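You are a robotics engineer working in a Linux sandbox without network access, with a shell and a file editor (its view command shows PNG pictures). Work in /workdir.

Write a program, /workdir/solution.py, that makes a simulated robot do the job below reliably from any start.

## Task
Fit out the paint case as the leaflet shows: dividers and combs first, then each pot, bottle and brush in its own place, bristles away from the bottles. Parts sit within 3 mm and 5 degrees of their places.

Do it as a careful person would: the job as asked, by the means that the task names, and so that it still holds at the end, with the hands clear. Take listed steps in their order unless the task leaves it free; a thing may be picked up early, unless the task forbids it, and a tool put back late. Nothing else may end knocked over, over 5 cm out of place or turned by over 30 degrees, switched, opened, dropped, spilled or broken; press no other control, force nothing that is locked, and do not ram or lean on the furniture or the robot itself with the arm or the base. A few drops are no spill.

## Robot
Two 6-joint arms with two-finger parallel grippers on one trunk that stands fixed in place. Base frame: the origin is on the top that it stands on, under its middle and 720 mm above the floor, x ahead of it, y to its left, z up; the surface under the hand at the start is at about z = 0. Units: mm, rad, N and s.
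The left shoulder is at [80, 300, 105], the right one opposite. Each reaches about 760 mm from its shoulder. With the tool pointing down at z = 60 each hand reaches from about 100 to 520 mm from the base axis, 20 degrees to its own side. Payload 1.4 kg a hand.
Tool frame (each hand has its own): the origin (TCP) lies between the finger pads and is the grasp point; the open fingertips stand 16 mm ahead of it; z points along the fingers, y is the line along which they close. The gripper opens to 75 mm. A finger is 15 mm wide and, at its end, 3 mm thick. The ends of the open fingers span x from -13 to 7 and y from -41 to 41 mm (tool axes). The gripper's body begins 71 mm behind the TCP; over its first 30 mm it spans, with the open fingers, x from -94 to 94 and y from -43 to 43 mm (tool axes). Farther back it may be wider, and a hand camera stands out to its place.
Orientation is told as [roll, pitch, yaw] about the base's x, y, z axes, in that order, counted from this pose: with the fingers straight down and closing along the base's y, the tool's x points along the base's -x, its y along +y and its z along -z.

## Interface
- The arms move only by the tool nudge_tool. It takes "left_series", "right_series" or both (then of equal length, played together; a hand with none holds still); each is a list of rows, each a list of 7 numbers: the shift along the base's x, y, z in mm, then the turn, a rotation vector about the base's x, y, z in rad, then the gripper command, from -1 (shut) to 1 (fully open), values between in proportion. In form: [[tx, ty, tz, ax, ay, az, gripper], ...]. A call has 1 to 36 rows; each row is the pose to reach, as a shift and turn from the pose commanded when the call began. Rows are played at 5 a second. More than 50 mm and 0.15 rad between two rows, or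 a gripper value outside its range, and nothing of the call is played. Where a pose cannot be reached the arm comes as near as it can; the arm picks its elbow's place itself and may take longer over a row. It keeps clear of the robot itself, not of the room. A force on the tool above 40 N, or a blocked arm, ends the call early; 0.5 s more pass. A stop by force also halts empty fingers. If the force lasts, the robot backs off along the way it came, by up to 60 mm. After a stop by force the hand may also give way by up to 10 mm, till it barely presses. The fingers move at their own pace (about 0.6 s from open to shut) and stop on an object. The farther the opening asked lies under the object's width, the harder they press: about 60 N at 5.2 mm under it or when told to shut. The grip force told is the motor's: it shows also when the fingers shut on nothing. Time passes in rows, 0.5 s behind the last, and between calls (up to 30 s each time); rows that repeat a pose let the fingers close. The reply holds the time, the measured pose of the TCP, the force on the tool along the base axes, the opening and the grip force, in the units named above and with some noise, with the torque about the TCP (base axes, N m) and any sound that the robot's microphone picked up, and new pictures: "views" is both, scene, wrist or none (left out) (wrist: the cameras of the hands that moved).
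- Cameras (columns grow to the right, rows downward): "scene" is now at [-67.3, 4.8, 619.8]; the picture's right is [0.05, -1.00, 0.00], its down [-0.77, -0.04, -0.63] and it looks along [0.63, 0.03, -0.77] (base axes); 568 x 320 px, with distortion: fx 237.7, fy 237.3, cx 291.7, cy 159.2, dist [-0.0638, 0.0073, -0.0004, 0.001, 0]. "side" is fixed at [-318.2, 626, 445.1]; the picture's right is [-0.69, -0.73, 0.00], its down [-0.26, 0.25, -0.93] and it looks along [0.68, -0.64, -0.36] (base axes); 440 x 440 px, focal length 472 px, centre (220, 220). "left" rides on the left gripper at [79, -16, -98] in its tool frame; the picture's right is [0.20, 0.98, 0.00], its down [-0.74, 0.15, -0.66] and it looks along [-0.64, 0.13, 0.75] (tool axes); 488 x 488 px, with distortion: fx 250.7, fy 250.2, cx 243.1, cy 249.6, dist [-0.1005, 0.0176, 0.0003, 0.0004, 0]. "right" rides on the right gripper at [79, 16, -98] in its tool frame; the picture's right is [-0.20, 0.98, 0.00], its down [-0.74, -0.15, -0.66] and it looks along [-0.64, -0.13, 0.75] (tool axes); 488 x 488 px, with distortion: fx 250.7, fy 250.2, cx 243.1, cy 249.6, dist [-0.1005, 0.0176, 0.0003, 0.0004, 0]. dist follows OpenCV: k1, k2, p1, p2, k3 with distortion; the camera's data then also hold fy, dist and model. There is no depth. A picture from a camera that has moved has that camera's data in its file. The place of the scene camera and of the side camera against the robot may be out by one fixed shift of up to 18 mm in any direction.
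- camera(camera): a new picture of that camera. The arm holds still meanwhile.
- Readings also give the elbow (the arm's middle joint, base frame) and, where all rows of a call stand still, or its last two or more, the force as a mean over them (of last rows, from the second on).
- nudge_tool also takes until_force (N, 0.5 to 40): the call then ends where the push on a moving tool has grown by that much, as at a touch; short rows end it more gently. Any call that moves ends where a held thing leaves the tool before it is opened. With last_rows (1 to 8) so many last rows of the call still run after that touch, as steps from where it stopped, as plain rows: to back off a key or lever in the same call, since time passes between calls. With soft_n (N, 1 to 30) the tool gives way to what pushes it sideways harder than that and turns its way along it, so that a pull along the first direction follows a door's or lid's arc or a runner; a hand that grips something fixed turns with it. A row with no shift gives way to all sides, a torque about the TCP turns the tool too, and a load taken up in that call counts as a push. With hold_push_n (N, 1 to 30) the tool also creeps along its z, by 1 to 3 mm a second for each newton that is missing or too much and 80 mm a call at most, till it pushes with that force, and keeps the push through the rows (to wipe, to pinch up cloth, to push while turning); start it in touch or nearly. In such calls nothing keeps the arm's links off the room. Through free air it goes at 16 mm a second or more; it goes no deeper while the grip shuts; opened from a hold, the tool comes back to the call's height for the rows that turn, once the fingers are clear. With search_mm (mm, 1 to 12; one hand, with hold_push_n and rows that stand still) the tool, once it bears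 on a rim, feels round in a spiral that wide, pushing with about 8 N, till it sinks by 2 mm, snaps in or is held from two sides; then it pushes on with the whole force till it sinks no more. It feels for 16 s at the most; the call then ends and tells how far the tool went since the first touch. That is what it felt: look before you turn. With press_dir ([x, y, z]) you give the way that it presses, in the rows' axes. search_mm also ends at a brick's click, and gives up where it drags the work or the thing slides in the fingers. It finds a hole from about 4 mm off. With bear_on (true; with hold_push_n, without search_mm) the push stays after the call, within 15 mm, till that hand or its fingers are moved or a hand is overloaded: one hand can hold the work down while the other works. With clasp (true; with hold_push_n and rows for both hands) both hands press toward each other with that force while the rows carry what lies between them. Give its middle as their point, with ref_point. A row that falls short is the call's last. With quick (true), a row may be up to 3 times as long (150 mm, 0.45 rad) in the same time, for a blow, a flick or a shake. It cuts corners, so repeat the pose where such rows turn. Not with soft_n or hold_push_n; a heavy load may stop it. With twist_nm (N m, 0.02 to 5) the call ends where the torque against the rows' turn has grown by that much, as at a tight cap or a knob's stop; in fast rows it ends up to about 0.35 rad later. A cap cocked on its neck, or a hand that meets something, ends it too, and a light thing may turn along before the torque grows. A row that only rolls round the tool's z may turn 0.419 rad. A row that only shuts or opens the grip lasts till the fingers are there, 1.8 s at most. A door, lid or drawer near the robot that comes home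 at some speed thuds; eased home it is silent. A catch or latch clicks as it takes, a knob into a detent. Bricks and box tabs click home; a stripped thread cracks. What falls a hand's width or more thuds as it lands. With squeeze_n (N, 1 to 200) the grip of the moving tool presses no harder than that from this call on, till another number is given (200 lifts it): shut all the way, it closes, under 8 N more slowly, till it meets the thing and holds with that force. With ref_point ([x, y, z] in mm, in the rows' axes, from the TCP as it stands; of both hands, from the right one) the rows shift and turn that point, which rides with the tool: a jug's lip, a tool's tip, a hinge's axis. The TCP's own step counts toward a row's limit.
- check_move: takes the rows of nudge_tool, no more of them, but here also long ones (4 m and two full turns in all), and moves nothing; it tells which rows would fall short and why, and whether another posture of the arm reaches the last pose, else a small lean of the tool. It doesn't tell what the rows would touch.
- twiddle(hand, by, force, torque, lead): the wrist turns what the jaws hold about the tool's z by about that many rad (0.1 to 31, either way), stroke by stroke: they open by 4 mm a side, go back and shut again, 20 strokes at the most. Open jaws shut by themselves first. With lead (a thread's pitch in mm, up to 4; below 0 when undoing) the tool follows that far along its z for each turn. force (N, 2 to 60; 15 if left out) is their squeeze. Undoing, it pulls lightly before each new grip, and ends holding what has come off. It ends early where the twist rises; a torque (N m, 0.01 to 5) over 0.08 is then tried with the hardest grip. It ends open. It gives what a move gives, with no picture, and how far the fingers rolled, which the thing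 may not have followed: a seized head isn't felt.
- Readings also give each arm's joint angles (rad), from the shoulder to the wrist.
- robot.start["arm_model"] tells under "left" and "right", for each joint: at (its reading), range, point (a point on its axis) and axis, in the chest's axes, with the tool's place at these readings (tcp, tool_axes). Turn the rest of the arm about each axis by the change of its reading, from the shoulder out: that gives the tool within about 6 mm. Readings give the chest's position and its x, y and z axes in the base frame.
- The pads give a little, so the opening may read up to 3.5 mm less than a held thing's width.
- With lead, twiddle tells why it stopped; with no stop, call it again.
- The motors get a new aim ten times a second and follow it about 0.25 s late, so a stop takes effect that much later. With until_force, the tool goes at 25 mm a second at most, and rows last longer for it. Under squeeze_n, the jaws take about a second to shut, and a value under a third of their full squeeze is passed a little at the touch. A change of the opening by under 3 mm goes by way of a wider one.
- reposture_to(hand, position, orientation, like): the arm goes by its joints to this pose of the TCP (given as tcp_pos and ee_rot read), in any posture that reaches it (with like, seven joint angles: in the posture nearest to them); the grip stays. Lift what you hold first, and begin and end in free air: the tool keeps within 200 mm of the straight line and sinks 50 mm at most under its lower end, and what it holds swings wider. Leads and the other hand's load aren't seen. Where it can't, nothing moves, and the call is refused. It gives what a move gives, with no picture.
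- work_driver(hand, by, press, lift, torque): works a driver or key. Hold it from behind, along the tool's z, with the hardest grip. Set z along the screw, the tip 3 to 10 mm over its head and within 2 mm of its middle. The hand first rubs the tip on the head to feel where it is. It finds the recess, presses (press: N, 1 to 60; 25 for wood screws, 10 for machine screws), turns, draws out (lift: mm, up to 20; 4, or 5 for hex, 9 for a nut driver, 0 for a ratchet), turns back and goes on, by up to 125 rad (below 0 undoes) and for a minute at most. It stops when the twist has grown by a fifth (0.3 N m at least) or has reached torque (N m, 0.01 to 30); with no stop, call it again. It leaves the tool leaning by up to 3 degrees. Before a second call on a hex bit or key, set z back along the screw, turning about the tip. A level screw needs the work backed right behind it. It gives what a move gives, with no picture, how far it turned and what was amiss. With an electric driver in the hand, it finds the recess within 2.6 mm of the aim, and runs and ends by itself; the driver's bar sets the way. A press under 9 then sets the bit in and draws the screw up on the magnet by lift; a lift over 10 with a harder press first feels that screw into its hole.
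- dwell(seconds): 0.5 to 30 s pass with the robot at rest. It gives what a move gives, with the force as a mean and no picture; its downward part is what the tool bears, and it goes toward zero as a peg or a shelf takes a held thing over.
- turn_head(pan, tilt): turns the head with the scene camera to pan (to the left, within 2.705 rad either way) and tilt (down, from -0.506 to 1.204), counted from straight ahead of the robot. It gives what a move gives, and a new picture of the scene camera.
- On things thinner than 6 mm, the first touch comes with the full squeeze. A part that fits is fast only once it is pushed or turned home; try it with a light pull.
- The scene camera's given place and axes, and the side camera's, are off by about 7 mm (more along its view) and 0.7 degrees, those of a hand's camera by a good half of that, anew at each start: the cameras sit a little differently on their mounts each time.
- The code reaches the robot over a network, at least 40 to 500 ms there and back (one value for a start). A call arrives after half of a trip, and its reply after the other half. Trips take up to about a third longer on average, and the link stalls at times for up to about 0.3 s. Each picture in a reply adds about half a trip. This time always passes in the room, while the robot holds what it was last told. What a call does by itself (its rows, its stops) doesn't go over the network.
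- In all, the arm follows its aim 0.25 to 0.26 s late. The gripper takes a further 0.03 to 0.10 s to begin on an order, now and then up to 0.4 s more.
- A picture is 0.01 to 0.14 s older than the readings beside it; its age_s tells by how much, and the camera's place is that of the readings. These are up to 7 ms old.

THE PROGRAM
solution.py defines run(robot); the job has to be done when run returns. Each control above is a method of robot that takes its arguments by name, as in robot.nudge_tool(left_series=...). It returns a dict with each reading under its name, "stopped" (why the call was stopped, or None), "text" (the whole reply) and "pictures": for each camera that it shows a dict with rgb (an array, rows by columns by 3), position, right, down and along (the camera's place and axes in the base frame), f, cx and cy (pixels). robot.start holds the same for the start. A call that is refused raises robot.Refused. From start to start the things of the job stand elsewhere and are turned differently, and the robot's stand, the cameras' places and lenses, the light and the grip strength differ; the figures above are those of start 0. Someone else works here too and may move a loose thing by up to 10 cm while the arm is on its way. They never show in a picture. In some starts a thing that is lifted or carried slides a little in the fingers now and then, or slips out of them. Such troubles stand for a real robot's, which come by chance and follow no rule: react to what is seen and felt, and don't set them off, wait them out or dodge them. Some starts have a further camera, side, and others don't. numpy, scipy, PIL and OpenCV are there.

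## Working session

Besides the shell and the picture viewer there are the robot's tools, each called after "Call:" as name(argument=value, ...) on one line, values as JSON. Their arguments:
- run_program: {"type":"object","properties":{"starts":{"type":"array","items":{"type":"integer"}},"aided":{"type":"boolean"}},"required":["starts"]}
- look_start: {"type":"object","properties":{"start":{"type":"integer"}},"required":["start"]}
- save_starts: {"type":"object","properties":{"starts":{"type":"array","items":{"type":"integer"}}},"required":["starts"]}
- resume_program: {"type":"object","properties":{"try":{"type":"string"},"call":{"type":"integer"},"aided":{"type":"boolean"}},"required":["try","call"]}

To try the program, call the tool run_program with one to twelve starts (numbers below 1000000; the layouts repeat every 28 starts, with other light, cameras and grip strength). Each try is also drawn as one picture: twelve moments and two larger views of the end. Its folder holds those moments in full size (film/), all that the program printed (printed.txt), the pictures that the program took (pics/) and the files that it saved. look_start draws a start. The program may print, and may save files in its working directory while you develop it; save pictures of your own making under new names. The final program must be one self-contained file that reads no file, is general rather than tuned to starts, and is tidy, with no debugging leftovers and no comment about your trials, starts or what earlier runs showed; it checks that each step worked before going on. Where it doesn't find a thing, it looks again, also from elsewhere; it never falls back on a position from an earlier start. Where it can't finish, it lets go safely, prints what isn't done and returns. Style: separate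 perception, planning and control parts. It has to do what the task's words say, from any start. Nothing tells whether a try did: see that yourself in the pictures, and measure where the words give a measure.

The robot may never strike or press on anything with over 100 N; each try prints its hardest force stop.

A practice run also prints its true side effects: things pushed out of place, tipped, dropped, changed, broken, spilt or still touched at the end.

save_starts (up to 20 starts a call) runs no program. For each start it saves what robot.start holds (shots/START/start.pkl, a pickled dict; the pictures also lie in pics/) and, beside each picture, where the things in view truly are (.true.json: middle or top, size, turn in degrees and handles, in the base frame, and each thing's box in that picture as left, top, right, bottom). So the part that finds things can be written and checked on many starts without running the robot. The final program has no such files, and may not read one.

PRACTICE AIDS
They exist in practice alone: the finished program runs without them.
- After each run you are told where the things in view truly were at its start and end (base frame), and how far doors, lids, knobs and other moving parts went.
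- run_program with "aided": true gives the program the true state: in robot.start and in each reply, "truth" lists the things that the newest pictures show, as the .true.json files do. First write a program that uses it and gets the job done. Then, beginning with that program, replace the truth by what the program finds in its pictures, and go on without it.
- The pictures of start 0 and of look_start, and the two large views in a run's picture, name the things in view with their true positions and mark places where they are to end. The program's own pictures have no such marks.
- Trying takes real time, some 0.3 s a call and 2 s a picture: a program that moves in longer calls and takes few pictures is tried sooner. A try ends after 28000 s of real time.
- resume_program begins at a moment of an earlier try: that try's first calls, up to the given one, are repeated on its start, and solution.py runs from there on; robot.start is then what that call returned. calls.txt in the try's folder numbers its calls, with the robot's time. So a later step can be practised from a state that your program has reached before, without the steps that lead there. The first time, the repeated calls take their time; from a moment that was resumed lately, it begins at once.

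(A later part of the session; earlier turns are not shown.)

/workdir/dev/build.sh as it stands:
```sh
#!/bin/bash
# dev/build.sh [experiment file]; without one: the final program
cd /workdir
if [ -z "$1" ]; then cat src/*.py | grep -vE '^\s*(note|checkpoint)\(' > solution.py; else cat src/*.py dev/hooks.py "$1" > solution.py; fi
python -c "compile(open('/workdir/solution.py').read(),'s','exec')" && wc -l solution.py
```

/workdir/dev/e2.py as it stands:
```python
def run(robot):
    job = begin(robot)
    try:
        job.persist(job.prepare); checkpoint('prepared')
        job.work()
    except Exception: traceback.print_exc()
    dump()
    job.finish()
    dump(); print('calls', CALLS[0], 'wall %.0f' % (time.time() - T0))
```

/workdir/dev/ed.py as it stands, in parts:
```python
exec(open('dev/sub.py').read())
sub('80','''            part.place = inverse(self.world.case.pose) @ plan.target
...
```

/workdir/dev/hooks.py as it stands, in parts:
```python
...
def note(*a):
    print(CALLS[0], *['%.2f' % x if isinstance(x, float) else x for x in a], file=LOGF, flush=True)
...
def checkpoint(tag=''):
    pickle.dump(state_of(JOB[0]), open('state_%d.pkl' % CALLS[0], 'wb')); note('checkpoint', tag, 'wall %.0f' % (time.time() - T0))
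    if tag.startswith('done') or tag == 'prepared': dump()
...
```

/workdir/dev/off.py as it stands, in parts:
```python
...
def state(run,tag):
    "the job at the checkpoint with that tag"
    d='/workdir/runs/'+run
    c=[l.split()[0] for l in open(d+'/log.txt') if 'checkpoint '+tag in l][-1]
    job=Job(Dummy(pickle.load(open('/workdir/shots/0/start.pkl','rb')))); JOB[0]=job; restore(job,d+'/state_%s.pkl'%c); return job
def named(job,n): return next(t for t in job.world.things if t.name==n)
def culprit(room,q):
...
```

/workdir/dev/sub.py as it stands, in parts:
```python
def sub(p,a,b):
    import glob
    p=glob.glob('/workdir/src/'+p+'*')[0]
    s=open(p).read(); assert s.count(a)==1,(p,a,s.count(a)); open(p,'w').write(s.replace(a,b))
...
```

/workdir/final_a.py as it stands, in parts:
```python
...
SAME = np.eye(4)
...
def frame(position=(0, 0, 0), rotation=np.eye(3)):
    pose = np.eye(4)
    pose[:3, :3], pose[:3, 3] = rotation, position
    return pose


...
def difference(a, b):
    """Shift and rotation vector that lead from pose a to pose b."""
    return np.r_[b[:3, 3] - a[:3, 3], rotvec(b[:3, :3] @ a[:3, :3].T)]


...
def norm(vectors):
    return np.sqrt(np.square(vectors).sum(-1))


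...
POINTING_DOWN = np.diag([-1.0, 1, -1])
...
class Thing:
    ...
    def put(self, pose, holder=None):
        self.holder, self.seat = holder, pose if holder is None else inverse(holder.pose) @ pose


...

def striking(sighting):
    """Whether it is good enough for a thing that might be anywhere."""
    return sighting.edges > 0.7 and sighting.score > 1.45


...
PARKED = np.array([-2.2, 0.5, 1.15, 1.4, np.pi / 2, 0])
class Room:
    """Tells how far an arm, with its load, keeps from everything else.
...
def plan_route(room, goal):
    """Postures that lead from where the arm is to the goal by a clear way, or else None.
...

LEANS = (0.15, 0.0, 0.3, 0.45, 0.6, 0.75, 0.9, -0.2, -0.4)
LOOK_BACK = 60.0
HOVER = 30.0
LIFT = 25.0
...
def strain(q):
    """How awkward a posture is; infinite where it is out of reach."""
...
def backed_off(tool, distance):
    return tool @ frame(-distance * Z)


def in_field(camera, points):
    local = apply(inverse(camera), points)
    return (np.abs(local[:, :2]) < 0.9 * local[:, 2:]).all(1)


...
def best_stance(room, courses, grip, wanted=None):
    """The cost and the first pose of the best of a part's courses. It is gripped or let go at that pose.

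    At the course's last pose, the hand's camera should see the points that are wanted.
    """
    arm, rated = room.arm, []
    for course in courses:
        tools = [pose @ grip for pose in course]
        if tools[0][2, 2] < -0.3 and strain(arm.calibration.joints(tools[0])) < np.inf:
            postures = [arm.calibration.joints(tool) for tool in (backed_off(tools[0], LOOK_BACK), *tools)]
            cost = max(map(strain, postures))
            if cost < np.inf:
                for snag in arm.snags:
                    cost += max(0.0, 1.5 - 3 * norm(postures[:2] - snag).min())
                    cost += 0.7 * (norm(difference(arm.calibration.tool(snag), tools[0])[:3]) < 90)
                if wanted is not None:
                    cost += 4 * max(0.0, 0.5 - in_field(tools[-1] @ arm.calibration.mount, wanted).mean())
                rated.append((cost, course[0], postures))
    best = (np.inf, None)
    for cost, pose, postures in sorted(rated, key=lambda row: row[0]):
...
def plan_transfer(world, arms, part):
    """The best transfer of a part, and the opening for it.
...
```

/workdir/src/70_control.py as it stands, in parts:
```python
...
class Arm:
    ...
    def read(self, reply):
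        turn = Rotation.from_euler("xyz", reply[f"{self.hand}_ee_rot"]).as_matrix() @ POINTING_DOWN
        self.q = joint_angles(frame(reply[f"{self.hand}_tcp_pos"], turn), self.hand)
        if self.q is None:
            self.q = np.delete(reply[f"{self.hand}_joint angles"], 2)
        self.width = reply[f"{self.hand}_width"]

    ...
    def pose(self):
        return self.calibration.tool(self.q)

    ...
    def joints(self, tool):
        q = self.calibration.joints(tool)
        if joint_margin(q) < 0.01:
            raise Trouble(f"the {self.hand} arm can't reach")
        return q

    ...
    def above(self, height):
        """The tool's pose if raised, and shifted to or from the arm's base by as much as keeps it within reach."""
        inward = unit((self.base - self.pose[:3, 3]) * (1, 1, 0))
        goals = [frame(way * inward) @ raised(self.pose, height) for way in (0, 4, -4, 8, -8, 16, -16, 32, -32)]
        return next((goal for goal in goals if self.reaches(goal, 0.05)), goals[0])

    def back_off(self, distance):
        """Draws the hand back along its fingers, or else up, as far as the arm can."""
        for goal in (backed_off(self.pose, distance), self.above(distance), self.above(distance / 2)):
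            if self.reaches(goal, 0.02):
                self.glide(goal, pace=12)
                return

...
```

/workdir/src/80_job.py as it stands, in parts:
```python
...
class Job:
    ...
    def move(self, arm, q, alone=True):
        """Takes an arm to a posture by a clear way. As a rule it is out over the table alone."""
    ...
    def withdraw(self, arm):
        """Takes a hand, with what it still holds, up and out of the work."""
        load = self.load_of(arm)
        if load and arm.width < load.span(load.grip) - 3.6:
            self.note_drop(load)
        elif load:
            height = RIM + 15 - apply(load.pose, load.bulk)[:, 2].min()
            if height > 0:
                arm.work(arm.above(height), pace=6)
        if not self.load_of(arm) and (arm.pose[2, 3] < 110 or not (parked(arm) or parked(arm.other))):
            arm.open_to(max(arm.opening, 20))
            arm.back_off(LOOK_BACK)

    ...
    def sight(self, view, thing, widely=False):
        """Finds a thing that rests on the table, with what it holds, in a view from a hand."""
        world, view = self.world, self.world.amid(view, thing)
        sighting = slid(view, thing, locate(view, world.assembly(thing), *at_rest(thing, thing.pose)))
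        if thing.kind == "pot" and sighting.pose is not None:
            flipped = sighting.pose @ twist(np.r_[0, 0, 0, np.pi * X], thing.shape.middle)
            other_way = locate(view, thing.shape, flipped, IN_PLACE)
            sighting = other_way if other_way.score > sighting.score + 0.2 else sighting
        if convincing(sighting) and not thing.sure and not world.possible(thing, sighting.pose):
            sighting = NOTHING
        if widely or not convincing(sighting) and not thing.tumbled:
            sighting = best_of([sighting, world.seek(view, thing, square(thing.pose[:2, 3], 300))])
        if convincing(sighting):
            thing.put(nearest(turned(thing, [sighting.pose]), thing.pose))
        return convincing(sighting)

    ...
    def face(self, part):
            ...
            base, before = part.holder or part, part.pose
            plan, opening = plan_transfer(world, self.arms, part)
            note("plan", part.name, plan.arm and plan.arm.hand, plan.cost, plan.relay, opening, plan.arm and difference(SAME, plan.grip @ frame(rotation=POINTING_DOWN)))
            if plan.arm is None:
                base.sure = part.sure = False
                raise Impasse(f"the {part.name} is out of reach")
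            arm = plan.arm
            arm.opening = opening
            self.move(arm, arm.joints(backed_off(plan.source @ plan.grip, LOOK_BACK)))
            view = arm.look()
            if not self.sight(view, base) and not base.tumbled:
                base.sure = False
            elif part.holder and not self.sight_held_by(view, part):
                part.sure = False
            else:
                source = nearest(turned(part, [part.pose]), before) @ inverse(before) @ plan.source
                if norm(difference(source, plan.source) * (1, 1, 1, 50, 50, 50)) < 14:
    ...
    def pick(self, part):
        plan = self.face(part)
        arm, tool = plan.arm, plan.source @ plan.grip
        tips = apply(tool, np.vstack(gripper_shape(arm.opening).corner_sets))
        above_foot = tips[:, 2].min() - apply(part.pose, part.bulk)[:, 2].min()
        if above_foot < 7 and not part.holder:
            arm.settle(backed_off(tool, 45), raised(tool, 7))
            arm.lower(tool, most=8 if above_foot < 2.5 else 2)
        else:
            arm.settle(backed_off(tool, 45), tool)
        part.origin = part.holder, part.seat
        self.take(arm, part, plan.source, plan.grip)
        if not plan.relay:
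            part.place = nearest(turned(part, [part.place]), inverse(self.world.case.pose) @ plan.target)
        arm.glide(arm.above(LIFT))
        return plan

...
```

```bash
cd /workdir && export OMP_NUM_THREADS=1 && cp -r src src_bak11 && cat dev/sub.py && grep -n ", 45)" src/*.py && python - <<'EOF'
exec(open('dev/sub.py').read())
sub('55','''def striking(sighting):''','''def confirming(sighting, pose):
    """Whether a weaker sighting of the case will do, as it shows it where it was known to be."""
    fair = sighting.edges > 0.6 and sighting.score > 0.92
    return fair and norm(difference(pose, sighting.pose) * (1, 1, 1, 200, 200, 200)) < 6


def striking(sighting):''')
sub('80','''        if thing.kind == "pot" and sighting.pose is not None:
            flipped''','''        if thing is world.case and not widely and confirming(sighting, thing.pose):
            thing.put(sighting.pose)
            return True
        if thing.kind == "pot" and sighting.pose is not None:
            flipped''')
sub('60','''LEANS = (0.15, 0.0, 0.3, 0.45, 0.6, 0.75, 0.9, -0.2, -0.4)
LOOK_BACK = 60.0
''','''LEANS = (0.15, 0.0, 0.3, 0.45, 0.6, 0.75, 0.9, -0.2, -0.3, -0.4)
LOOK_BACK, APPROACH = 60.0, 45.0
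''')
sub('60','''def in_field(camera, points):''','''def stand_off(arm, tool):
    """The posture in which a hand stands before a pose, and its cost: it stands closer where it has to."""
    usual = arm.calibration.joints(backed_off(tool, LOOK_BACK))
    return (usual, 0.0) if strain(usual) < np.inf else (arm.calibration.joints(backed_off(tool, APPROACH)), 2.0)


def in_field(camera, points):''')
sub('60','''            postures = [arm.calibration.joints(tool) for tool in (backed_off(tools[0], LOOK_BACK), *tools)]
            cost = max(map(strain, postures))
''','''            before, cost = stand_off(arm, tools[0])
            postures = [before, *map(arm.calibration.joints, tools)]
            cost += max(map(strain, postures))
''')
sub('80','''            self.move(arm, arm.joints(backed_off(plan.source @ plan.grip, LOOK_BACK)))''','''            self.move(arm, stand_off(arm, plan.source @ plan.grip)[0])''')
sub('70','''        for goal in (backed_off(self.pose, distance), self.above(distance), self.above(distance / 2)):
''','''        straight = [backed_off(self.pose, distance) for distance in (LOOK_BACK, APPROACH)]
        for goal in (*straight, self.above(LOOK_BACK), self.above(LOOK_BACK / 2)):
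''')
sub('70','def back_off(self, distance):','def back_off(self):')
EOF
sed -i 's/back_off(LOOK_BACK)/back_off()/; s/backed_off(tool, 45)/backed_off(tool, APPROACH)/' src/80_job.py; grep -n "back_off\|APPROACH" src/*.py dev/e2.py dev/hooks.py dev/harness.py
cat > dev/t9.py <<'EOF'
exec(open('dev/off.py').read())
for run in ('044_start76','037_start48'):
  job=state(run,'done brown bottle')
  w=job.world; p=named(job,'oil bottle'); print(p.pose[:3,3])
  for snag in (0,1):
    for a in job.arms:
        a.admits=lambda *x: (print('   admits?',x[0].round(2),x[1].round(2)),x[1][1]>-0.45)[1]
    job.arms[1].snags=[np.array([-0.02,-0.52,2.26,1.44,1.54,0.52])][:snag]
    t=time.time(); plan,op=plan_transfer(w,job.arms,p)
    print(plan.arm and (plan.arm.hand,plan.cost,plan.relay,op,difference(SAME,plan.grip@frame(rotation=POINTING_DOWN)),stand_off(plan.arm,plan.source@plan.grip)),time.time()-t)
    if plan.arm:
        arm=plan.arm; arm.q=PARKED.copy() if hasattr(arm,'__dict__') and 'q' in arm.__dict__ else arm.q
        room=Room(w,arm,op); goal=stand_off(arm,plan.source@plan.grip)[0]; r=plan_route(room,goal); print(culprit(room,goal), r and np.round(r,2))
EOF
python dev/t9.py
```

```text
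def sub(p,a,b):
    import glob
    p=glob.glob('/workdir/src/'+p+'*')[0]
    s=open(p).read(); assert s.count(a)==1,(p,a,s.count(a)); open(p,'w').write(s.replace(a,b))
def cut(p,a,b,new):
    "replace from the start of a up to the start of b"
    import glob
    p=glob.glob('/workdir/src/'+p+'*')[0]
    s=open(p).read(); assert s.count(a)==1,(p,a,s.count(a)); i=s.index(a); j=len(s) if b is None else s.index(b,i+1); open(p,'w').write(s[:i]+new+s[j:])
src/30_models.py:89:PLINTHS = Solid([grid((24, 96), about(y, 202), (0, 45)) for y in (-300, 300)])  # the robot keeps its hands out
src/40_view.py:10:    "wood": ((16, 45), (0.2, 0.7), (0.5, 3.0)),
src/80_job.py:326:            arm.settle(backed_off(tool, 45), raised(tool, 7))
src/80_job.py:329:            arm.settle(backed_off(tool, 45), tool)
src/80_job.py:353:        taker.settle(backed_off(tool, 45), tool)
src/60_planning.py:148:LOOK_BACK, APPROACH = 60.0, 45.0
src/60_planning.py:183:    return (usual, 0.0) if strain(usual) < np.inf else (arm.calibration.joints(backed_off(tool, APPROACH)), 2.0)
src/70_control.py:174:    def back_off(self):
src/70_control.py:176:        straight = [backed_off(self.pose, distance) for distance in (LOOK_BACK, APPROACH)]
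src/80_job.py:64:            arm.back_off()
src/80_job.py:329:            arm.settle(backed_off(tool, APPROACH), raised(tool, 7))
src/80_job.py:332:            arm.settle(backed_off(tool, APPROACH), tool)
src/80_job.py:356:        taker.settle(backed_off(tool, APPROACH), tool)
src/80_job.py:359:        giver.back_off()
src/80_job.py:366:        arm.back_off()
[ 147.26 -276.1    -1.19]
('right', np.float64(5.611985391189971), False, 46, array([ 0. ,  0. , 50. ,  0. ,  0.2,  0. ]), (array([-0.13, -0.3 ,  2.27,  1.42,  1.46,  0.41]), 2.0)) 1.8690428733825684
12.7 oil bottle [ 7. 23. 16.] [[-0.13 -0.3   2.27  1.42  1.46  0.41]]
   admits? [-0.02 -0.52  2.28  1.44  1.54  0.53] [-0.02 -0.5   2.51  1.19  1.54  0.52]
   admits? [-0.24 -0.35  2.3   1.42  1.43  0.55] [-0.22 -0.33  2.47  1.24  1.43  0.58]
   admits? [-0.13 -0.3   2.27  1.42  1.46  0.41] [-0.11 -0.29  2.44  1.23  1.46  0.43]
   admits? [-0.3  -0.24  2.27  1.44  1.4   0.49] [-0.26 -0.23  2.44  1.25  1.39  0.52]
   admits? [-0.17 -0.19  2.23  1.44  1.43  0.36] [-0.14 -0.18  2.4   1.26  1.43  0.38]
   admits? [-0.49 -0.2   2.29  1.45  1.33  0.55] [-0.43 -0.2   2.46  1.27  1.31  0.6 ]
   admits? [-0.34 -0.13  2.23  1.46  1.37  0.43] [-0.3  -0.13  2.41  1.28  1.35  0.47]
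   admits? [-0.2  -0.08  2.19  1.47  1.41  0.32] [-0.17 -0.07  2.37  1.29  1.4   0.35]
   admits? [1.24 0.51 1.4  1.42 2.46 1.93] [1.12 0.47 1.6  1.1  2.48 1.73]
   admits? [ 0.85 -0.19  2.33  0.15  1.6   0.06] [ 0.84  0.06  2.26 -0.03  1.59  0.06]
   admits? [-0.02 -0.52  2.28  1.44  1.54  0.53] [-0.02 -0.5   2.51  1.19  1.54  0.52]
   admits? [-0.24 -0.35  2.3   1.42  1.43  0.55] [-0.22 -0.33  2.47  1.24  1.43  0.58]
   admits? [-0.13 -0.3   2.27  1.42  1.46  0.41] [-0.11 -0.29  2.44  1.23  1.46  0.43]
   admits? [-0.3  -0.24  2.27  1.44  1.4   0.49] [-0.26 -0.23  2.44  1.25  1.39  0.52]
   admits? [-0.17 -0.19  2.23  1.44  1.43  0.36] [-0.14 -0.18  2.4   1.26  1.43  0.38]
   admits? [-0.49 -0.2   2.29  1.45  1.33  0.55] [-0.43 -0.2   2.46  1.27  1.31  0.6 ]
   admits? [-0.34 -0.13  2.23  1.46  1.37  0.43] [-0.3  -0.13  2.41  1.28  1.35  0.47]
   admits? [-0.2  -0.08  2.19  1.47  1.41  0.32] [-0.17 -0.07  2.37  1.29  1.4   0.35]
   admits? [ 0.69 -0.62  2.36  1.05  1.71  0.39] [ 0.63 -0.5   2.52  0.75  1.69  0.33]
   admits? [ 0.77 -0.56  2.32  1.1   1.84  0.72] [ 0.67 -0.46  2.49  0.8   1.8   0.62]
   admits? [ 0.33 -0.5   2.29  1.15  1.16 -0.93] [ 0.45 -0.42  2.46  0.85  1.2  -0.81]
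   admits? [ 0.83 -0.48  2.27  1.18  1.93  1.05] [ 0.7  -0.4   2.45  0.87  1.9   0.91]
   admits? [ 0.8  -0.8   2.48  0.99  1.82  0.46] [ 0.68 -0.65  2.63  0.66  1.76  0.36]
   admits? [ 0.94 -0.68  2.42  1.07  2.    0.84] [ 0.77 -0.57  2.59  0.72  1.93  0.67]
   admits? [ 0.15 -0.57  2.36  1.14  0.99 -1.09] [ 0.33 -0.5   2.54  0.8   1.05 -0.88]
   admits? [ 1.01 -0.53  2.34  1.18  2.1   1.22] [ 0.82 -0.47  2.52  0.83  2.05  1.  ]
   admits? [ 0.11 -0.41  2.27  1.27  0.94 -1.44] [ 0.3  -0.38  2.46  0.93  0.96 -1.22]
   admits? [ 1.25  0.58  1.16  0.92  1.45 -0.21] [ 1.27  0.7   1.19  0.78  1.46 -0.19]
   admits? [1.28 0.83 0.71 1.26 1.58 0.06] [1.29 0.88 0.85 1.07 1.58 0.06]
   admits? [ 0.58 -0.46  2.24  1.11  1.55  0.05] [ 0.57 -0.35  2.41  0.84  1.55  0.05]
   admits? [ 0.61 -0.45  2.24  1.13  1.63  0.34] [ 0.58 -0.35  2.41  0.85  1.62  0.31]
   admits? [ 0.64 -0.42  2.22  1.16  1.71  0.62] [ 0.59 -0.33  2.4   0.88  1.7   0.57]
   admits? [ 0.96 -0.97  2.59  0.96  1.98  0.55] [ 0.76 -0.8   2.74  0.57  1.86  0.38]
   admits? [ 1.14 -0.76  2.51  1.07  2.2   1.01] [ 0.88 -0.68  2.68  0.65  2.08  0.72]
   admits? [-0.05 -0.58  2.43  1.17  0.8  -1.3 ] [ 0.21 -0.55  2.61  0.75  0.88 -0.97]
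   admits? [ 1.21 -0.52  2.4   1.21  2.28  1.43] [ 0.95 -0.51  2.58  0.8   2.22  1.1 ]
   admits? [-0.07 -0.36  2.31  1.32  0.79 -1.67] [ 0.17 -0.37  2.5   0.93  0.8  -1.35]
   admits? [-0.1  -0.36  2.33  1.28  1.14  1.46] [ 0.03 -0.31  2.52  0.98  1.13  1.6 ]
   admits? [ 1.13 -0.35  2.27  1.3   1.84 -1.48] [ 1.04 -0.3   2.47  1.02  1.84 -1.58]
   admits? [ 0.34 -0.51  2.31  0.95  1.56  0.06] [ 0.34 -0.36  2.44  0.66  1.56  0.06]
   admits? [ 0.43 -0.48  2.3   0.97  1.7   0.38] [ 0.38 -0.34  2.43  0.68  1.68  0.33]
   admits? [ 0.5  -0.43  2.26  1.02  1.83  0.69] [ 0.41 -0.31  2.4   0.74  1.8   0.61]
   admits? [ 0.35 -0.7   2.46  0.84  1.57  0.07] [ 0.34 -0.51  2.58  0.53  1.56  0.06]
   admits? [ 0.51 -0.65  2.43  0.88  1.8   0.42] [ 0.42 -0.48  2.56  0.56  1.75  0.35]
   admits? [ 0.06 -0.58  2.39  0.93  1.14 -0.64] [ 0.19 -0.44  2.53  0.6   1.2  -0.53]
   admits? [ 0.63 -0.55  2.37  0.96  1.98  0.78] [ 0.49 -0.42  2.51  0.63  1.92  0.65]
   admits? [ 0.33 -0.32  2.16  1.06  1.55  0.06] [ 0.33 -0.21  2.31  0.8   1.55  0.05]
   admits? [ 0.36 -0.32  2.16  1.07  1.63  0.34] [ 0.34 -0.21  2.31  0.81  1.63  0.31]
   admits? [ 0.39 -0.29  2.14  1.11  1.71  0.62] [ 0.35 -0.2   2.3   0.85  1.7   0.57]
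   admits? [ 0.62 -0.82  2.56  0.8   1.93  0.47] [ 0.48 -0.61  2.68  0.43  1.84  0.36]
   admits? [-0.09 -0.7   2.51  0.87  0.97 -0.73] [ 0.1  -0.55  2.64  0.49  1.08 -0.55]
   admits? [ 0.79 -0.64  2.48  0.91  2.15  0.89] [ 0.58 -0.51  2.62  0.53  2.05  0.68]
   admits? [-0.18 -0.49  2.39  1.02  0.83 -1.14] [ 0.03 -0.42  2.55  0.63  0.9  -0.89]
   admits? [ 0.87 -0.06  2.09  1.3   1.91 -1.21] [ 0.78 -0.01  2.28  1.03  1.93 -1.31]
   admits? [ 0.79 -0.1   2.08  1.29  1.83 -1.3 ] [ 0.72 -0.06  2.27  1.03  1.83 -1.38]
   admits? [ 0.45 -0.59  2.35  1.    1.65  0.26] [ 0.41 -0.45  2.49  0.71  1.64  0.23]
   admits? [ 0.53 -0.54  2.32  1.05  1.79  0.59] [ 0.45 -0.42  2.47  0.75  1.76  0.51]
   admits? [ 0.6  -0.46  2.27  1.12  1.9   0.91] [ 0.48 -0.37  2.44  0.82  1.86  0.8 ]
   admits? [ 0.52 -0.77  2.47  0.93  1.73  0.3 ] [ 0.44 -0.6   2.61  0.6   1.69  0.24]
   admits? [ 0.67 -0.68  2.43  0.99  1.93  0.68] [ 0.53 -0.54  2.58  0.66  1.87  0.55]
   admits? [ 0.03 -0.62  2.4   1.03  1.07 -0.82] [ 0.19 -0.51  2.55  0.69  1.13 -0.66]
   admits? [ 0.76 -0.54  2.35  1.09  2.07  1.05] [ 0.59 -0.46  2.52  0.75  2.01  0.86]
   admits? [-0.04 -0.47  2.31  1.15  0.97 -1.18] [ 0.13 -0.41  2.48  0.81  1.01 -0.98]
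   admits? [ 1.23  0.78  0.83  1.04  1.51 -0.09] [ 1.24  0.91  0.83  0.92  1.51 -0.08]
   admits? [ 0.36 -0.41  2.22  1.09  1.52 -0.05] [ 0.37 -0.3   2.38  0.82  1.52 -0.04]
   admits? [ 0.4  -0.4   2.21  1.1   1.6   0.23] [ 0.38 -0.3   2.37  0.83  1.6   0.21]
   admits? [ 0.43 -0.39  2.2   1.12  1.68  0.52] [ 0.39 -0.29  2.36  0.85  1.67  0.48]
   admits? [ 0.45 -0.35  2.18  1.17  1.75  0.8 ] [ 0.39 -0.27  2.35  0.9   1.74  0.74]
   admits? [ 0.62 -0.97  2.6   0.87  1.84  0.36] [ 0.49 -0.76  2.74  0.5   1.75  0.25]
   admits? [ 0.84 -0.8   2.53  0.96  2.12  0.8 ] [ 0.62 -0.66  2.69  0.56  2.    0.58]
   admits? [-0.16 -0.7   2.49  1.02  0.88 -0.97] [ 0.08 -0.6   2.65  0.61  0.99 -0.71]
   admits? [ 0.95 -0.57  2.43  1.1   2.25  1.23] [ 0.71 -0.52  2.6   0.69  2.17  0.93]
   admits? [-0.22 -0.47  2.37  1.17  0.79 -1.38] [ 0.01 -0.44  2.55  0.77  0.85 -1.07]
   admits? [ 0.98 -0.17  2.19  1.3   1.92 -1.25] [ 0.87 -0.13  2.39  1.02  1.93 -1.36]
   admits? [ 0.9  -0.36  2.28  1.26  1.84 -1.61] [ 0.8  -0.3   2.47  0.98  1.83 -1.71]
   admits? [ 0.59 -0.3   2.18  0.86  1.59  0.12] [ 0.58 -0.14  2.29  0.61  1.58  0.11]
   admits? [ 0.61 -0.47  2.36  0.71  1.61  0.13] [ 0.59 -0.27  2.43  0.44  1.6   0.11]
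   admits? [ 0.58 -0.13  2.01  1.02  1.56  0.11] [ 0.57 -0.01  2.14  0.78  1.56  0.1 ]
   admits? [ 0.64 -0.64  2.53  0.57  1.64  0.13] [ 0.61 -0.38  2.58  0.25  1.62  0.11]
   admits? [ 0.81 -0.56  2.48  0.63  1.93  0.47] [ 0.7  -0.34  2.55  0.31  1.86  0.38]
   admits? [ 0.29 -0.52  2.45  0.66  1.07 -0.55] [ 0.41 -0.32  2.53  0.33  1.15 -0.44]
   admits? [ 0.19 -0.36  2.33  0.81  0.89 -0.92] [ 0.34 -0.23  2.44  0.48  0.96 -0.75]
   admits? [ 0.28 -0.23  2.14  0.84  1.57  0.08] [ 0.28 -0.08  2.23  0.6   1.56  0.07]
   admits? [ 0.29 -0.4   2.32  0.68  1.58  0.08] [ 0.28 -0.2   2.38  0.41  1.57  0.07]
   admits? [ 0.31 -0.56  2.49  0.52  1.6   0.08] [ 0.29 -0.3   2.53  0.22  1.59  0.07]
   admits? [ 0.58 -0.25  2.15  0.85  1.55  0.05] [ 0.58 -0.1   2.25  0.6   1.55  0.05]
   admits? [ 0.59 -0.42  2.33  0.69  1.56  0.05] [ 0.58 -0.22  2.4   0.42  1.56  0.05]
   admits? [ 0.57 -0.09  1.97  1.01  1.55  0.05] [0.57 0.03 2.1  0.78 1.54 0.05]
   admits? [ 0.59 -0.59  2.51  0.53  1.57  0.05] [ 0.58 -0.33  2.55  0.23  1.57  0.05]
   admits? [ 0.76 -0.54  2.47  0.58  1.86  0.38] [ 0.68 -0.31  2.53  0.27  1.8   0.31]
('right', np.float64(6.519090771264396), False, 46, array([ 0. ,  0. , 50. ,  0. ,  0.4,  0. ]), (array([-0.2 , -0.08,  2.19,  1.47,  1.41,  0.32]), 2.0)) 1.9375488758087158
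13.1 oil bottle [ 7. 23. 16.] [[-0.2  -0.08  2.19  1.47  1.41  0.32]]
[ 153.97 -275.86    0.  ]
('right', np.float64(3.7350190243509145), False, 46, array([ 0. ,  0. , 50. ,  0. ,  0.2,  0. ]), (array([-0.14, -0.27,  2.18,  1.48,  1.46,  0.4 ]), 0.0)) 0.17285799980163574
18.8 oil bottle [ -4. -26.  16.] [[-0.14 -0.27  2.18  1.48  1.46  0.4 ]]
   admits? [-0.02 -0.5   2.26  1.43  1.54  0.52] [-0.02 -0.47  2.49  1.18  1.54  0.52]
   admits? [-0.14 -0.27  2.18  1.48  1.46  0.4 ] [-0.11 -0.26  2.42  1.23  1.46  0.42]
   admits? [-0.04 -0.13  2.18  1.45  1.47  0.23] [-0.03 -0.13  2.35  1.27  1.47  0.24]
   admits? [-0.42 -0.28  2.29  1.44  1.36  0.62] [-0.37 -0.27  2.46  1.25  1.35  0.67]
   admits? [-0.29 -0.22  2.24  1.44  1.4   0.49] [-0.26 -0.21  2.42  1.25  1.39  0.52]
   admits? [-0.17 -0.17  2.2   1.44  1.43  0.36] [-0.14 -0.16  2.38  1.26  1.43  0.38]
   admits? [ 0.92 -0.24  2.31  1.45  1.78 -0.6 ] [ 0.85 -0.24  2.49  1.26  1.8  -0.66]
   admits? [-0.48 -0.18  2.27  1.45  1.33  0.55] [-0.42 -0.17  2.44  1.27  1.31  0.6 ]
   admits? [-0.34 -0.11  2.21  1.46  1.37  0.44] [-0.3  -0.11  2.38  1.28  1.35  0.47]
   admits? [ 1.15 -0.13  2.23  0.33  2.22  0.7 ] [1.03 0.04 2.23 0.08 2.14 0.59]
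   admits? [1.24 0.51 1.4  1.4  2.46 1.9 ] [1.12 0.47 1.6  1.09 2.48 1.71]
   admits? [ 0.84 -0.19  2.33  0.16  1.59  0.06] [ 0.83  0.06  2.26 -0.02  1.58  0.05]
   admits? [-0.02 -0.5   2.26  1.43  1.54  0.52] [-0.02 -0.47  2.49  1.18  1.54  0.52]
   admits? [-0.14 -0.27  2.18  1.48  1.46  0.4 ] [-0.11 -0.26  2.42  1.23  1.46  0.42]
   admits? [-0.04 -0.13  2.18  1.45  1.47  0.23] [-0.03 -0.13  2.35  1.27  1.47  0.24]
   admits? [-0.42 -0.28  2.29  1.44  1.36  0.62] [-0.37 -0.27  2.46  1.25  1.35  0.67]
   admits? [-0.29 -0.22  2.24  1.44  1.4   0.49] [-0.26 -0.21  2.42  1.25  1.39  0.52]
   admits? [-0.17 -0.17  2.2   1.44  1.43  0.36] [-0.14 -0.16  2.38  1.26  1.43  0.38]
   admits? [ 0.92 -0.24  2.31  1.45  1.78 -0.6 ] [ 0.85 -0.24  2.49  1.26  1.8  -0.66]
   admits? [-0.48 -0.18  2.27  1.45  1.33  0.55] [-0.42 -0.17  2.44  1.27  1.31  0.6 ]
   admits? [-0.34 -0.11  2.21  1.46  1.37  0.44] [-0.3  -0.11  2.38  1.28  1.35  0.47]
   admits? [ 0.64 -0.43  2.27  0.91  1.57  0.08] [ 0.63 -0.28  2.39  0.64  1.56  0.07]
   admits? [ 0.72 -0.41  2.25  0.94  1.71  0.39] [ 0.67 -0.27  2.38  0.66  1.69  0.34]
   admits? [ 0.65 -0.62  2.42  0.79  1.58  0.09] [ 0.64 -0.42  2.53  0.49  1.58  0.07]
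   admits? [ 0.79 -0.57  2.4   0.83  1.8   0.43] [ 0.71 -0.39  2.51  0.52  1.76  0.36]
   admits? [ 0.9  -0.47  2.33  0.91  1.98  0.77] [ 0.77 -0.33  2.46  0.6   1.92  0.65]
   admits? [ 0.63 -0.25  2.11  1.04  1.55  0.07] [ 0.63 -0.14  2.25  0.79  1.55  0.07]
   admits? [ 0.66 -0.24  2.1   1.06  1.64  0.35] [ 0.63 -0.14  2.25  0.8   1.63  0.33]
   admits? [ 0.67 -0.81  2.58  0.69  1.61  0.09] [ 0.65 -0.56  2.67  0.34  1.59  0.08]
   admits? [ 0.44 -0.78  2.56  0.71  1.27 -0.28] [ 0.53 -0.54  2.66  0.36  1.33 -0.21]
   admits? [ 0.89 -0.73  2.54  0.73  1.92  0.47] [ 0.76 -0.52  2.64  0.38  1.84  0.36]
   admits? [ 0.26 -0.64  2.49  0.79  1.01 -0.66] [ 0.42 -0.47  2.6   0.43  1.1  -0.51]
   admits? [ 1.04 -0.56  2.45  0.84  2.14  0.86] [ 0.86 -0.42  2.57  0.48  2.05  0.67]
   admits? [ 0.16 -0.45  2.37  0.95  0.85 -1.06] [ 0.35 -0.35  2.51  0.58  0.92 -0.84]
   admits? [ 0.97 -0.07  2.02  1.29  1.74 -1.41] [ 0.93 -0.02  2.21  1.03  1.74 -1.46]
   admits? [ 0.63 -0.46  2.29  0.93  1.55  0.03] [ 0.63 -0.31  2.41  0.65  1.54  0.03]
   admits? [ 0.71 -0.44  2.27  0.95  1.69  0.34] [ 0.67 -0.3   2.4   0.67  1.67  0.31]
   admits? [ 0.78 -0.39  2.23  1.    1.82  0.66] [ 0.7  -0.27  2.37  0.72  1.79  0.58]
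   admits? [ 0.64 -0.65  2.44  0.81  1.55  0.04] [ 0.63 -0.45  2.55  0.51  1.55  0.03]
   admits? [ 0.78 -0.61  2.42  0.84  1.78  0.38] [ 0.71 -0.43  2.53  0.53  1.74  0.32]
   admits? [ 0.9  -0.52  2.36  0.92  1.96  0.73] [ 0.77 -0.38  2.49  0.6   1.9   0.61]
   admits? [1.21 0.47 1.35 0.84 1.57 0.04] [1.21 0.59 1.37 0.69 1.57 0.04]
   admits? [ 0.63 -0.28  2.13  1.05  1.54  0.03] [ 0.63 -0.17  2.28  0.79  1.54  0.03]
   admits? [ 0.66 -0.27  2.13  1.06  1.63  0.31] [ 0.63 -0.17  2.27  0.8   1.62  0.29]
   admits? [ 0.64 -0.85  2.59  0.71  1.56  0.04] [ 0.63 -0.6   2.69  0.36  1.55  0.03]
   admits? [ 0.88 -0.78  2.56  0.75  1.89  0.42] [ 0.76 -0.56  2.66  0.39  1.81  0.32]
   admits? [ 1.04 -0.62  2.47  0.85  2.13  0.82] [ 0.86 -0.47  2.6   0.48  2.03  0.63]
   admits? [ 0.22 -0.64  2.49  0.84  0.97 -0.74] [ 0.4  -0.49  2.61  0.47  1.06 -0.56]
   admits? [ 1.12 -0.41  2.35  1.02  2.25  1.22] [ 0.92 -0.34  2.5   0.64  2.19  0.98]
   admits? [ 0.99 -0.11  2.05  1.29  1.74 -1.44] [ 0.94 -0.06  2.25  1.03  1.74 -1.49]
   admits? [ 0.28 -0.29  2.18  0.87  1.61  0.16] [ 0.27 -0.14  2.28  0.61  1.6   0.15]
   admits? [ 0.31 -0.45  2.35  0.72  1.64  0.17] [ 0.28 -0.26  2.43  0.44  1.63  0.15]
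   admits? [ 0.26 -0.12  2.    1.02  1.58  0.15] [ 0.25 -0.01  2.13  0.78  1.58  0.14]
   admits? [ 0.34 -0.62  2.52  0.57  1.69  0.18] [ 0.3  -0.37  2.57  0.26  1.66  0.15]
   admits? [ 0.51 -0.53  2.46  0.64  1.96  0.53] [ 0.39 -0.33  2.53  0.32  1.89  0.43]
   admits? [ 0.61 -0.36  2.39  0.44  1.68  0.17] [ 0.57 -0.13  2.4   0.19  1.66  0.15]
   admits? [ 0.53 -0.22  2.12  0.84  1.57  0.08] [ 0.52 -0.06  2.21  0.6   1.56  0.07]
   admits? [ 0.54 -0.38  2.31  0.68  1.58  0.08] [ 0.53 -0.18  2.37  0.41  1.57  0.07]
   admits? [ 0.55 -0.54  2.48  0.51  1.6   0.08] [ 0.53 -0.29  2.52  0.22  1.59  0.07]
   admits? [ 0.49 -0.3   2.19  0.86  1.55  0.05] [ 0.49 -0.15  2.29  0.61  1.55  0.05]
   admits? [ 0.5  -0.47  2.36  0.72  1.56  0.06] [ 0.49 -0.27  2.44  0.44  1.56  0.05]
   admits? [ 0.62 -0.44  2.33  0.75  1.77  0.38] [ 0.56 -0.25  2.42  0.47  1.74  0.32]
   admits? [ 0.49 -0.13  2.01  1.02  1.55  0.05] [ 0.49 -0.02  2.14  0.78  1.55  0.05]
   admits? [ 0.51 -0.65  2.53  0.57  1.58  0.06] [ 0.5  -0.39  2.59  0.26  1.57  0.05]
   admits? [ 0.69 -0.59  2.49  0.61  1.87  0.4 ] [ 0.6  -0.36  2.56  0.29  1.81  0.32]
('right', np.float64(4.9720341602437665), False, 46, array([ 0. ,  0. , 50. ,  0. ,  0.2,  0. ]), (array([-0.14, -0.27,  2.18,  1.48,  1.46,  0.4 ]), 0.0)) 1.866487741470337
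18.8 oil bottle [ -4. -26.  16.] [[-0.14 -0.27  2.18  1.48  1.46  0.4 ]]
```

```bash
cd /workdir && export OMP_NUM_THREADS=1 && dev/build.sh && awk 'length>120' solution.py; python dev/unused.py solution.py; grep -c "note(\|checkpoint(" solution.py; python -c "import solution" && cp solution.py final_b.py && diff final_a.py final_b.py
```

```text
2773 solution.py
once []
attrs never read set()
undefined set()
0
1236a1237,1242
> def confirming(sighting, pose):
>     """Whether a weaker sighting of the case will do, as it shows it where it was known to be."""
>     fair = sighting.edges > 0.6 and sighting.score > 0.92
>     return fair and norm(difference(pose, sighting.pose) * (1, 1, 1, 200, 200, 200)) < 6
> 
> 
1562,1563c1568,1569
< LEANS = (0.15, 0.0, 0.3, 0.45, 0.6, 0.75, 0.9, -0.2, -0.4)
< LOOK_BACK = 60.0
---
> LEANS = (0.15, 0.0, 0.3, 0.45, 0.6, 0.75, 0.9, -0.2, -0.3, -0.4)
> LOOK_BACK, APPROACH = 60.0, 45.0
1594a1601,1606
> def stand_off(arm, tool):
>     """The posture in which a hand stands before a pose, and its cost: it stands closer where it has to."""
>     usual = arm.calibration.joints(backed_off(tool, LOOK_BACK))
>     return (usual, 0.0) if strain(usual) < np.inf else (arm.calibration.joints(backed_off(tool, APPROACH)), 2.0)
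> 
> 
1671,1672c1683,1685
<             postures = [arm.calibration.joints(tool) for tool in (backed_off(tools[0], LOOK_BACK), *tools)]
<             cost = max(map(strain, postures))
---
>             before, cost = stand_off(arm, tools[0])
>             postures = [before, *map(arm.calibration.joints, tools)]
>             cost += max(map(strain, postures))
2135c2148
<     def back_off(self, distance):
---
>     def back_off(self):
2137c2150,2151
<         for goal in (backed_off(self.pose, distance), self.above(distance), self.above(distance / 2)):
---
>         straight = [backed_off(self.pose, distance) for distance in (LOOK_BACK, APPROACH)]
>         for goal in (*straight, self.above(LOOK_BACK), self.above(LOOK_BACK / 2)):
2217c2231
<             arm.back_off(LOOK_BACK)
---
>             arm.back_off()
2316a2331,2333
>         if thing is world.case and not widely and confirming(sighting, thing.pose):
>             thing.put(sighting.pose)
>             return True
2439c2456
<             self.move(arm, arm.joints(backed_off(plan.source @ plan.grip, LOOK_BACK)))
---
>             self.move(arm, stand_off(arm, plan.source @ plan.grip)[0])
2471c2488
<             arm.settle(backed_off(tool, 45), raised(tool, 7))
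---
>             arm.settle(backed_off(tool, APPROACH), raised(tool, 7))
2474c2491
<             arm.settle(backed_off(tool, 45), tool)
---
>             arm.settle(backed_off(tool, APPROACH), tool)
2497c2514
<         taker.settle(backed_off(tool, 45), tool)
---
>         taker.settle(backed_off(tool, APPROACH), tool)
2500c2517
<         giver.back_off(LOOK_BACK)
---
>         giver.back_off()
2507c2524
<         arm.back_off(LOOK_BACK)
---
>         arm.back_off()
```

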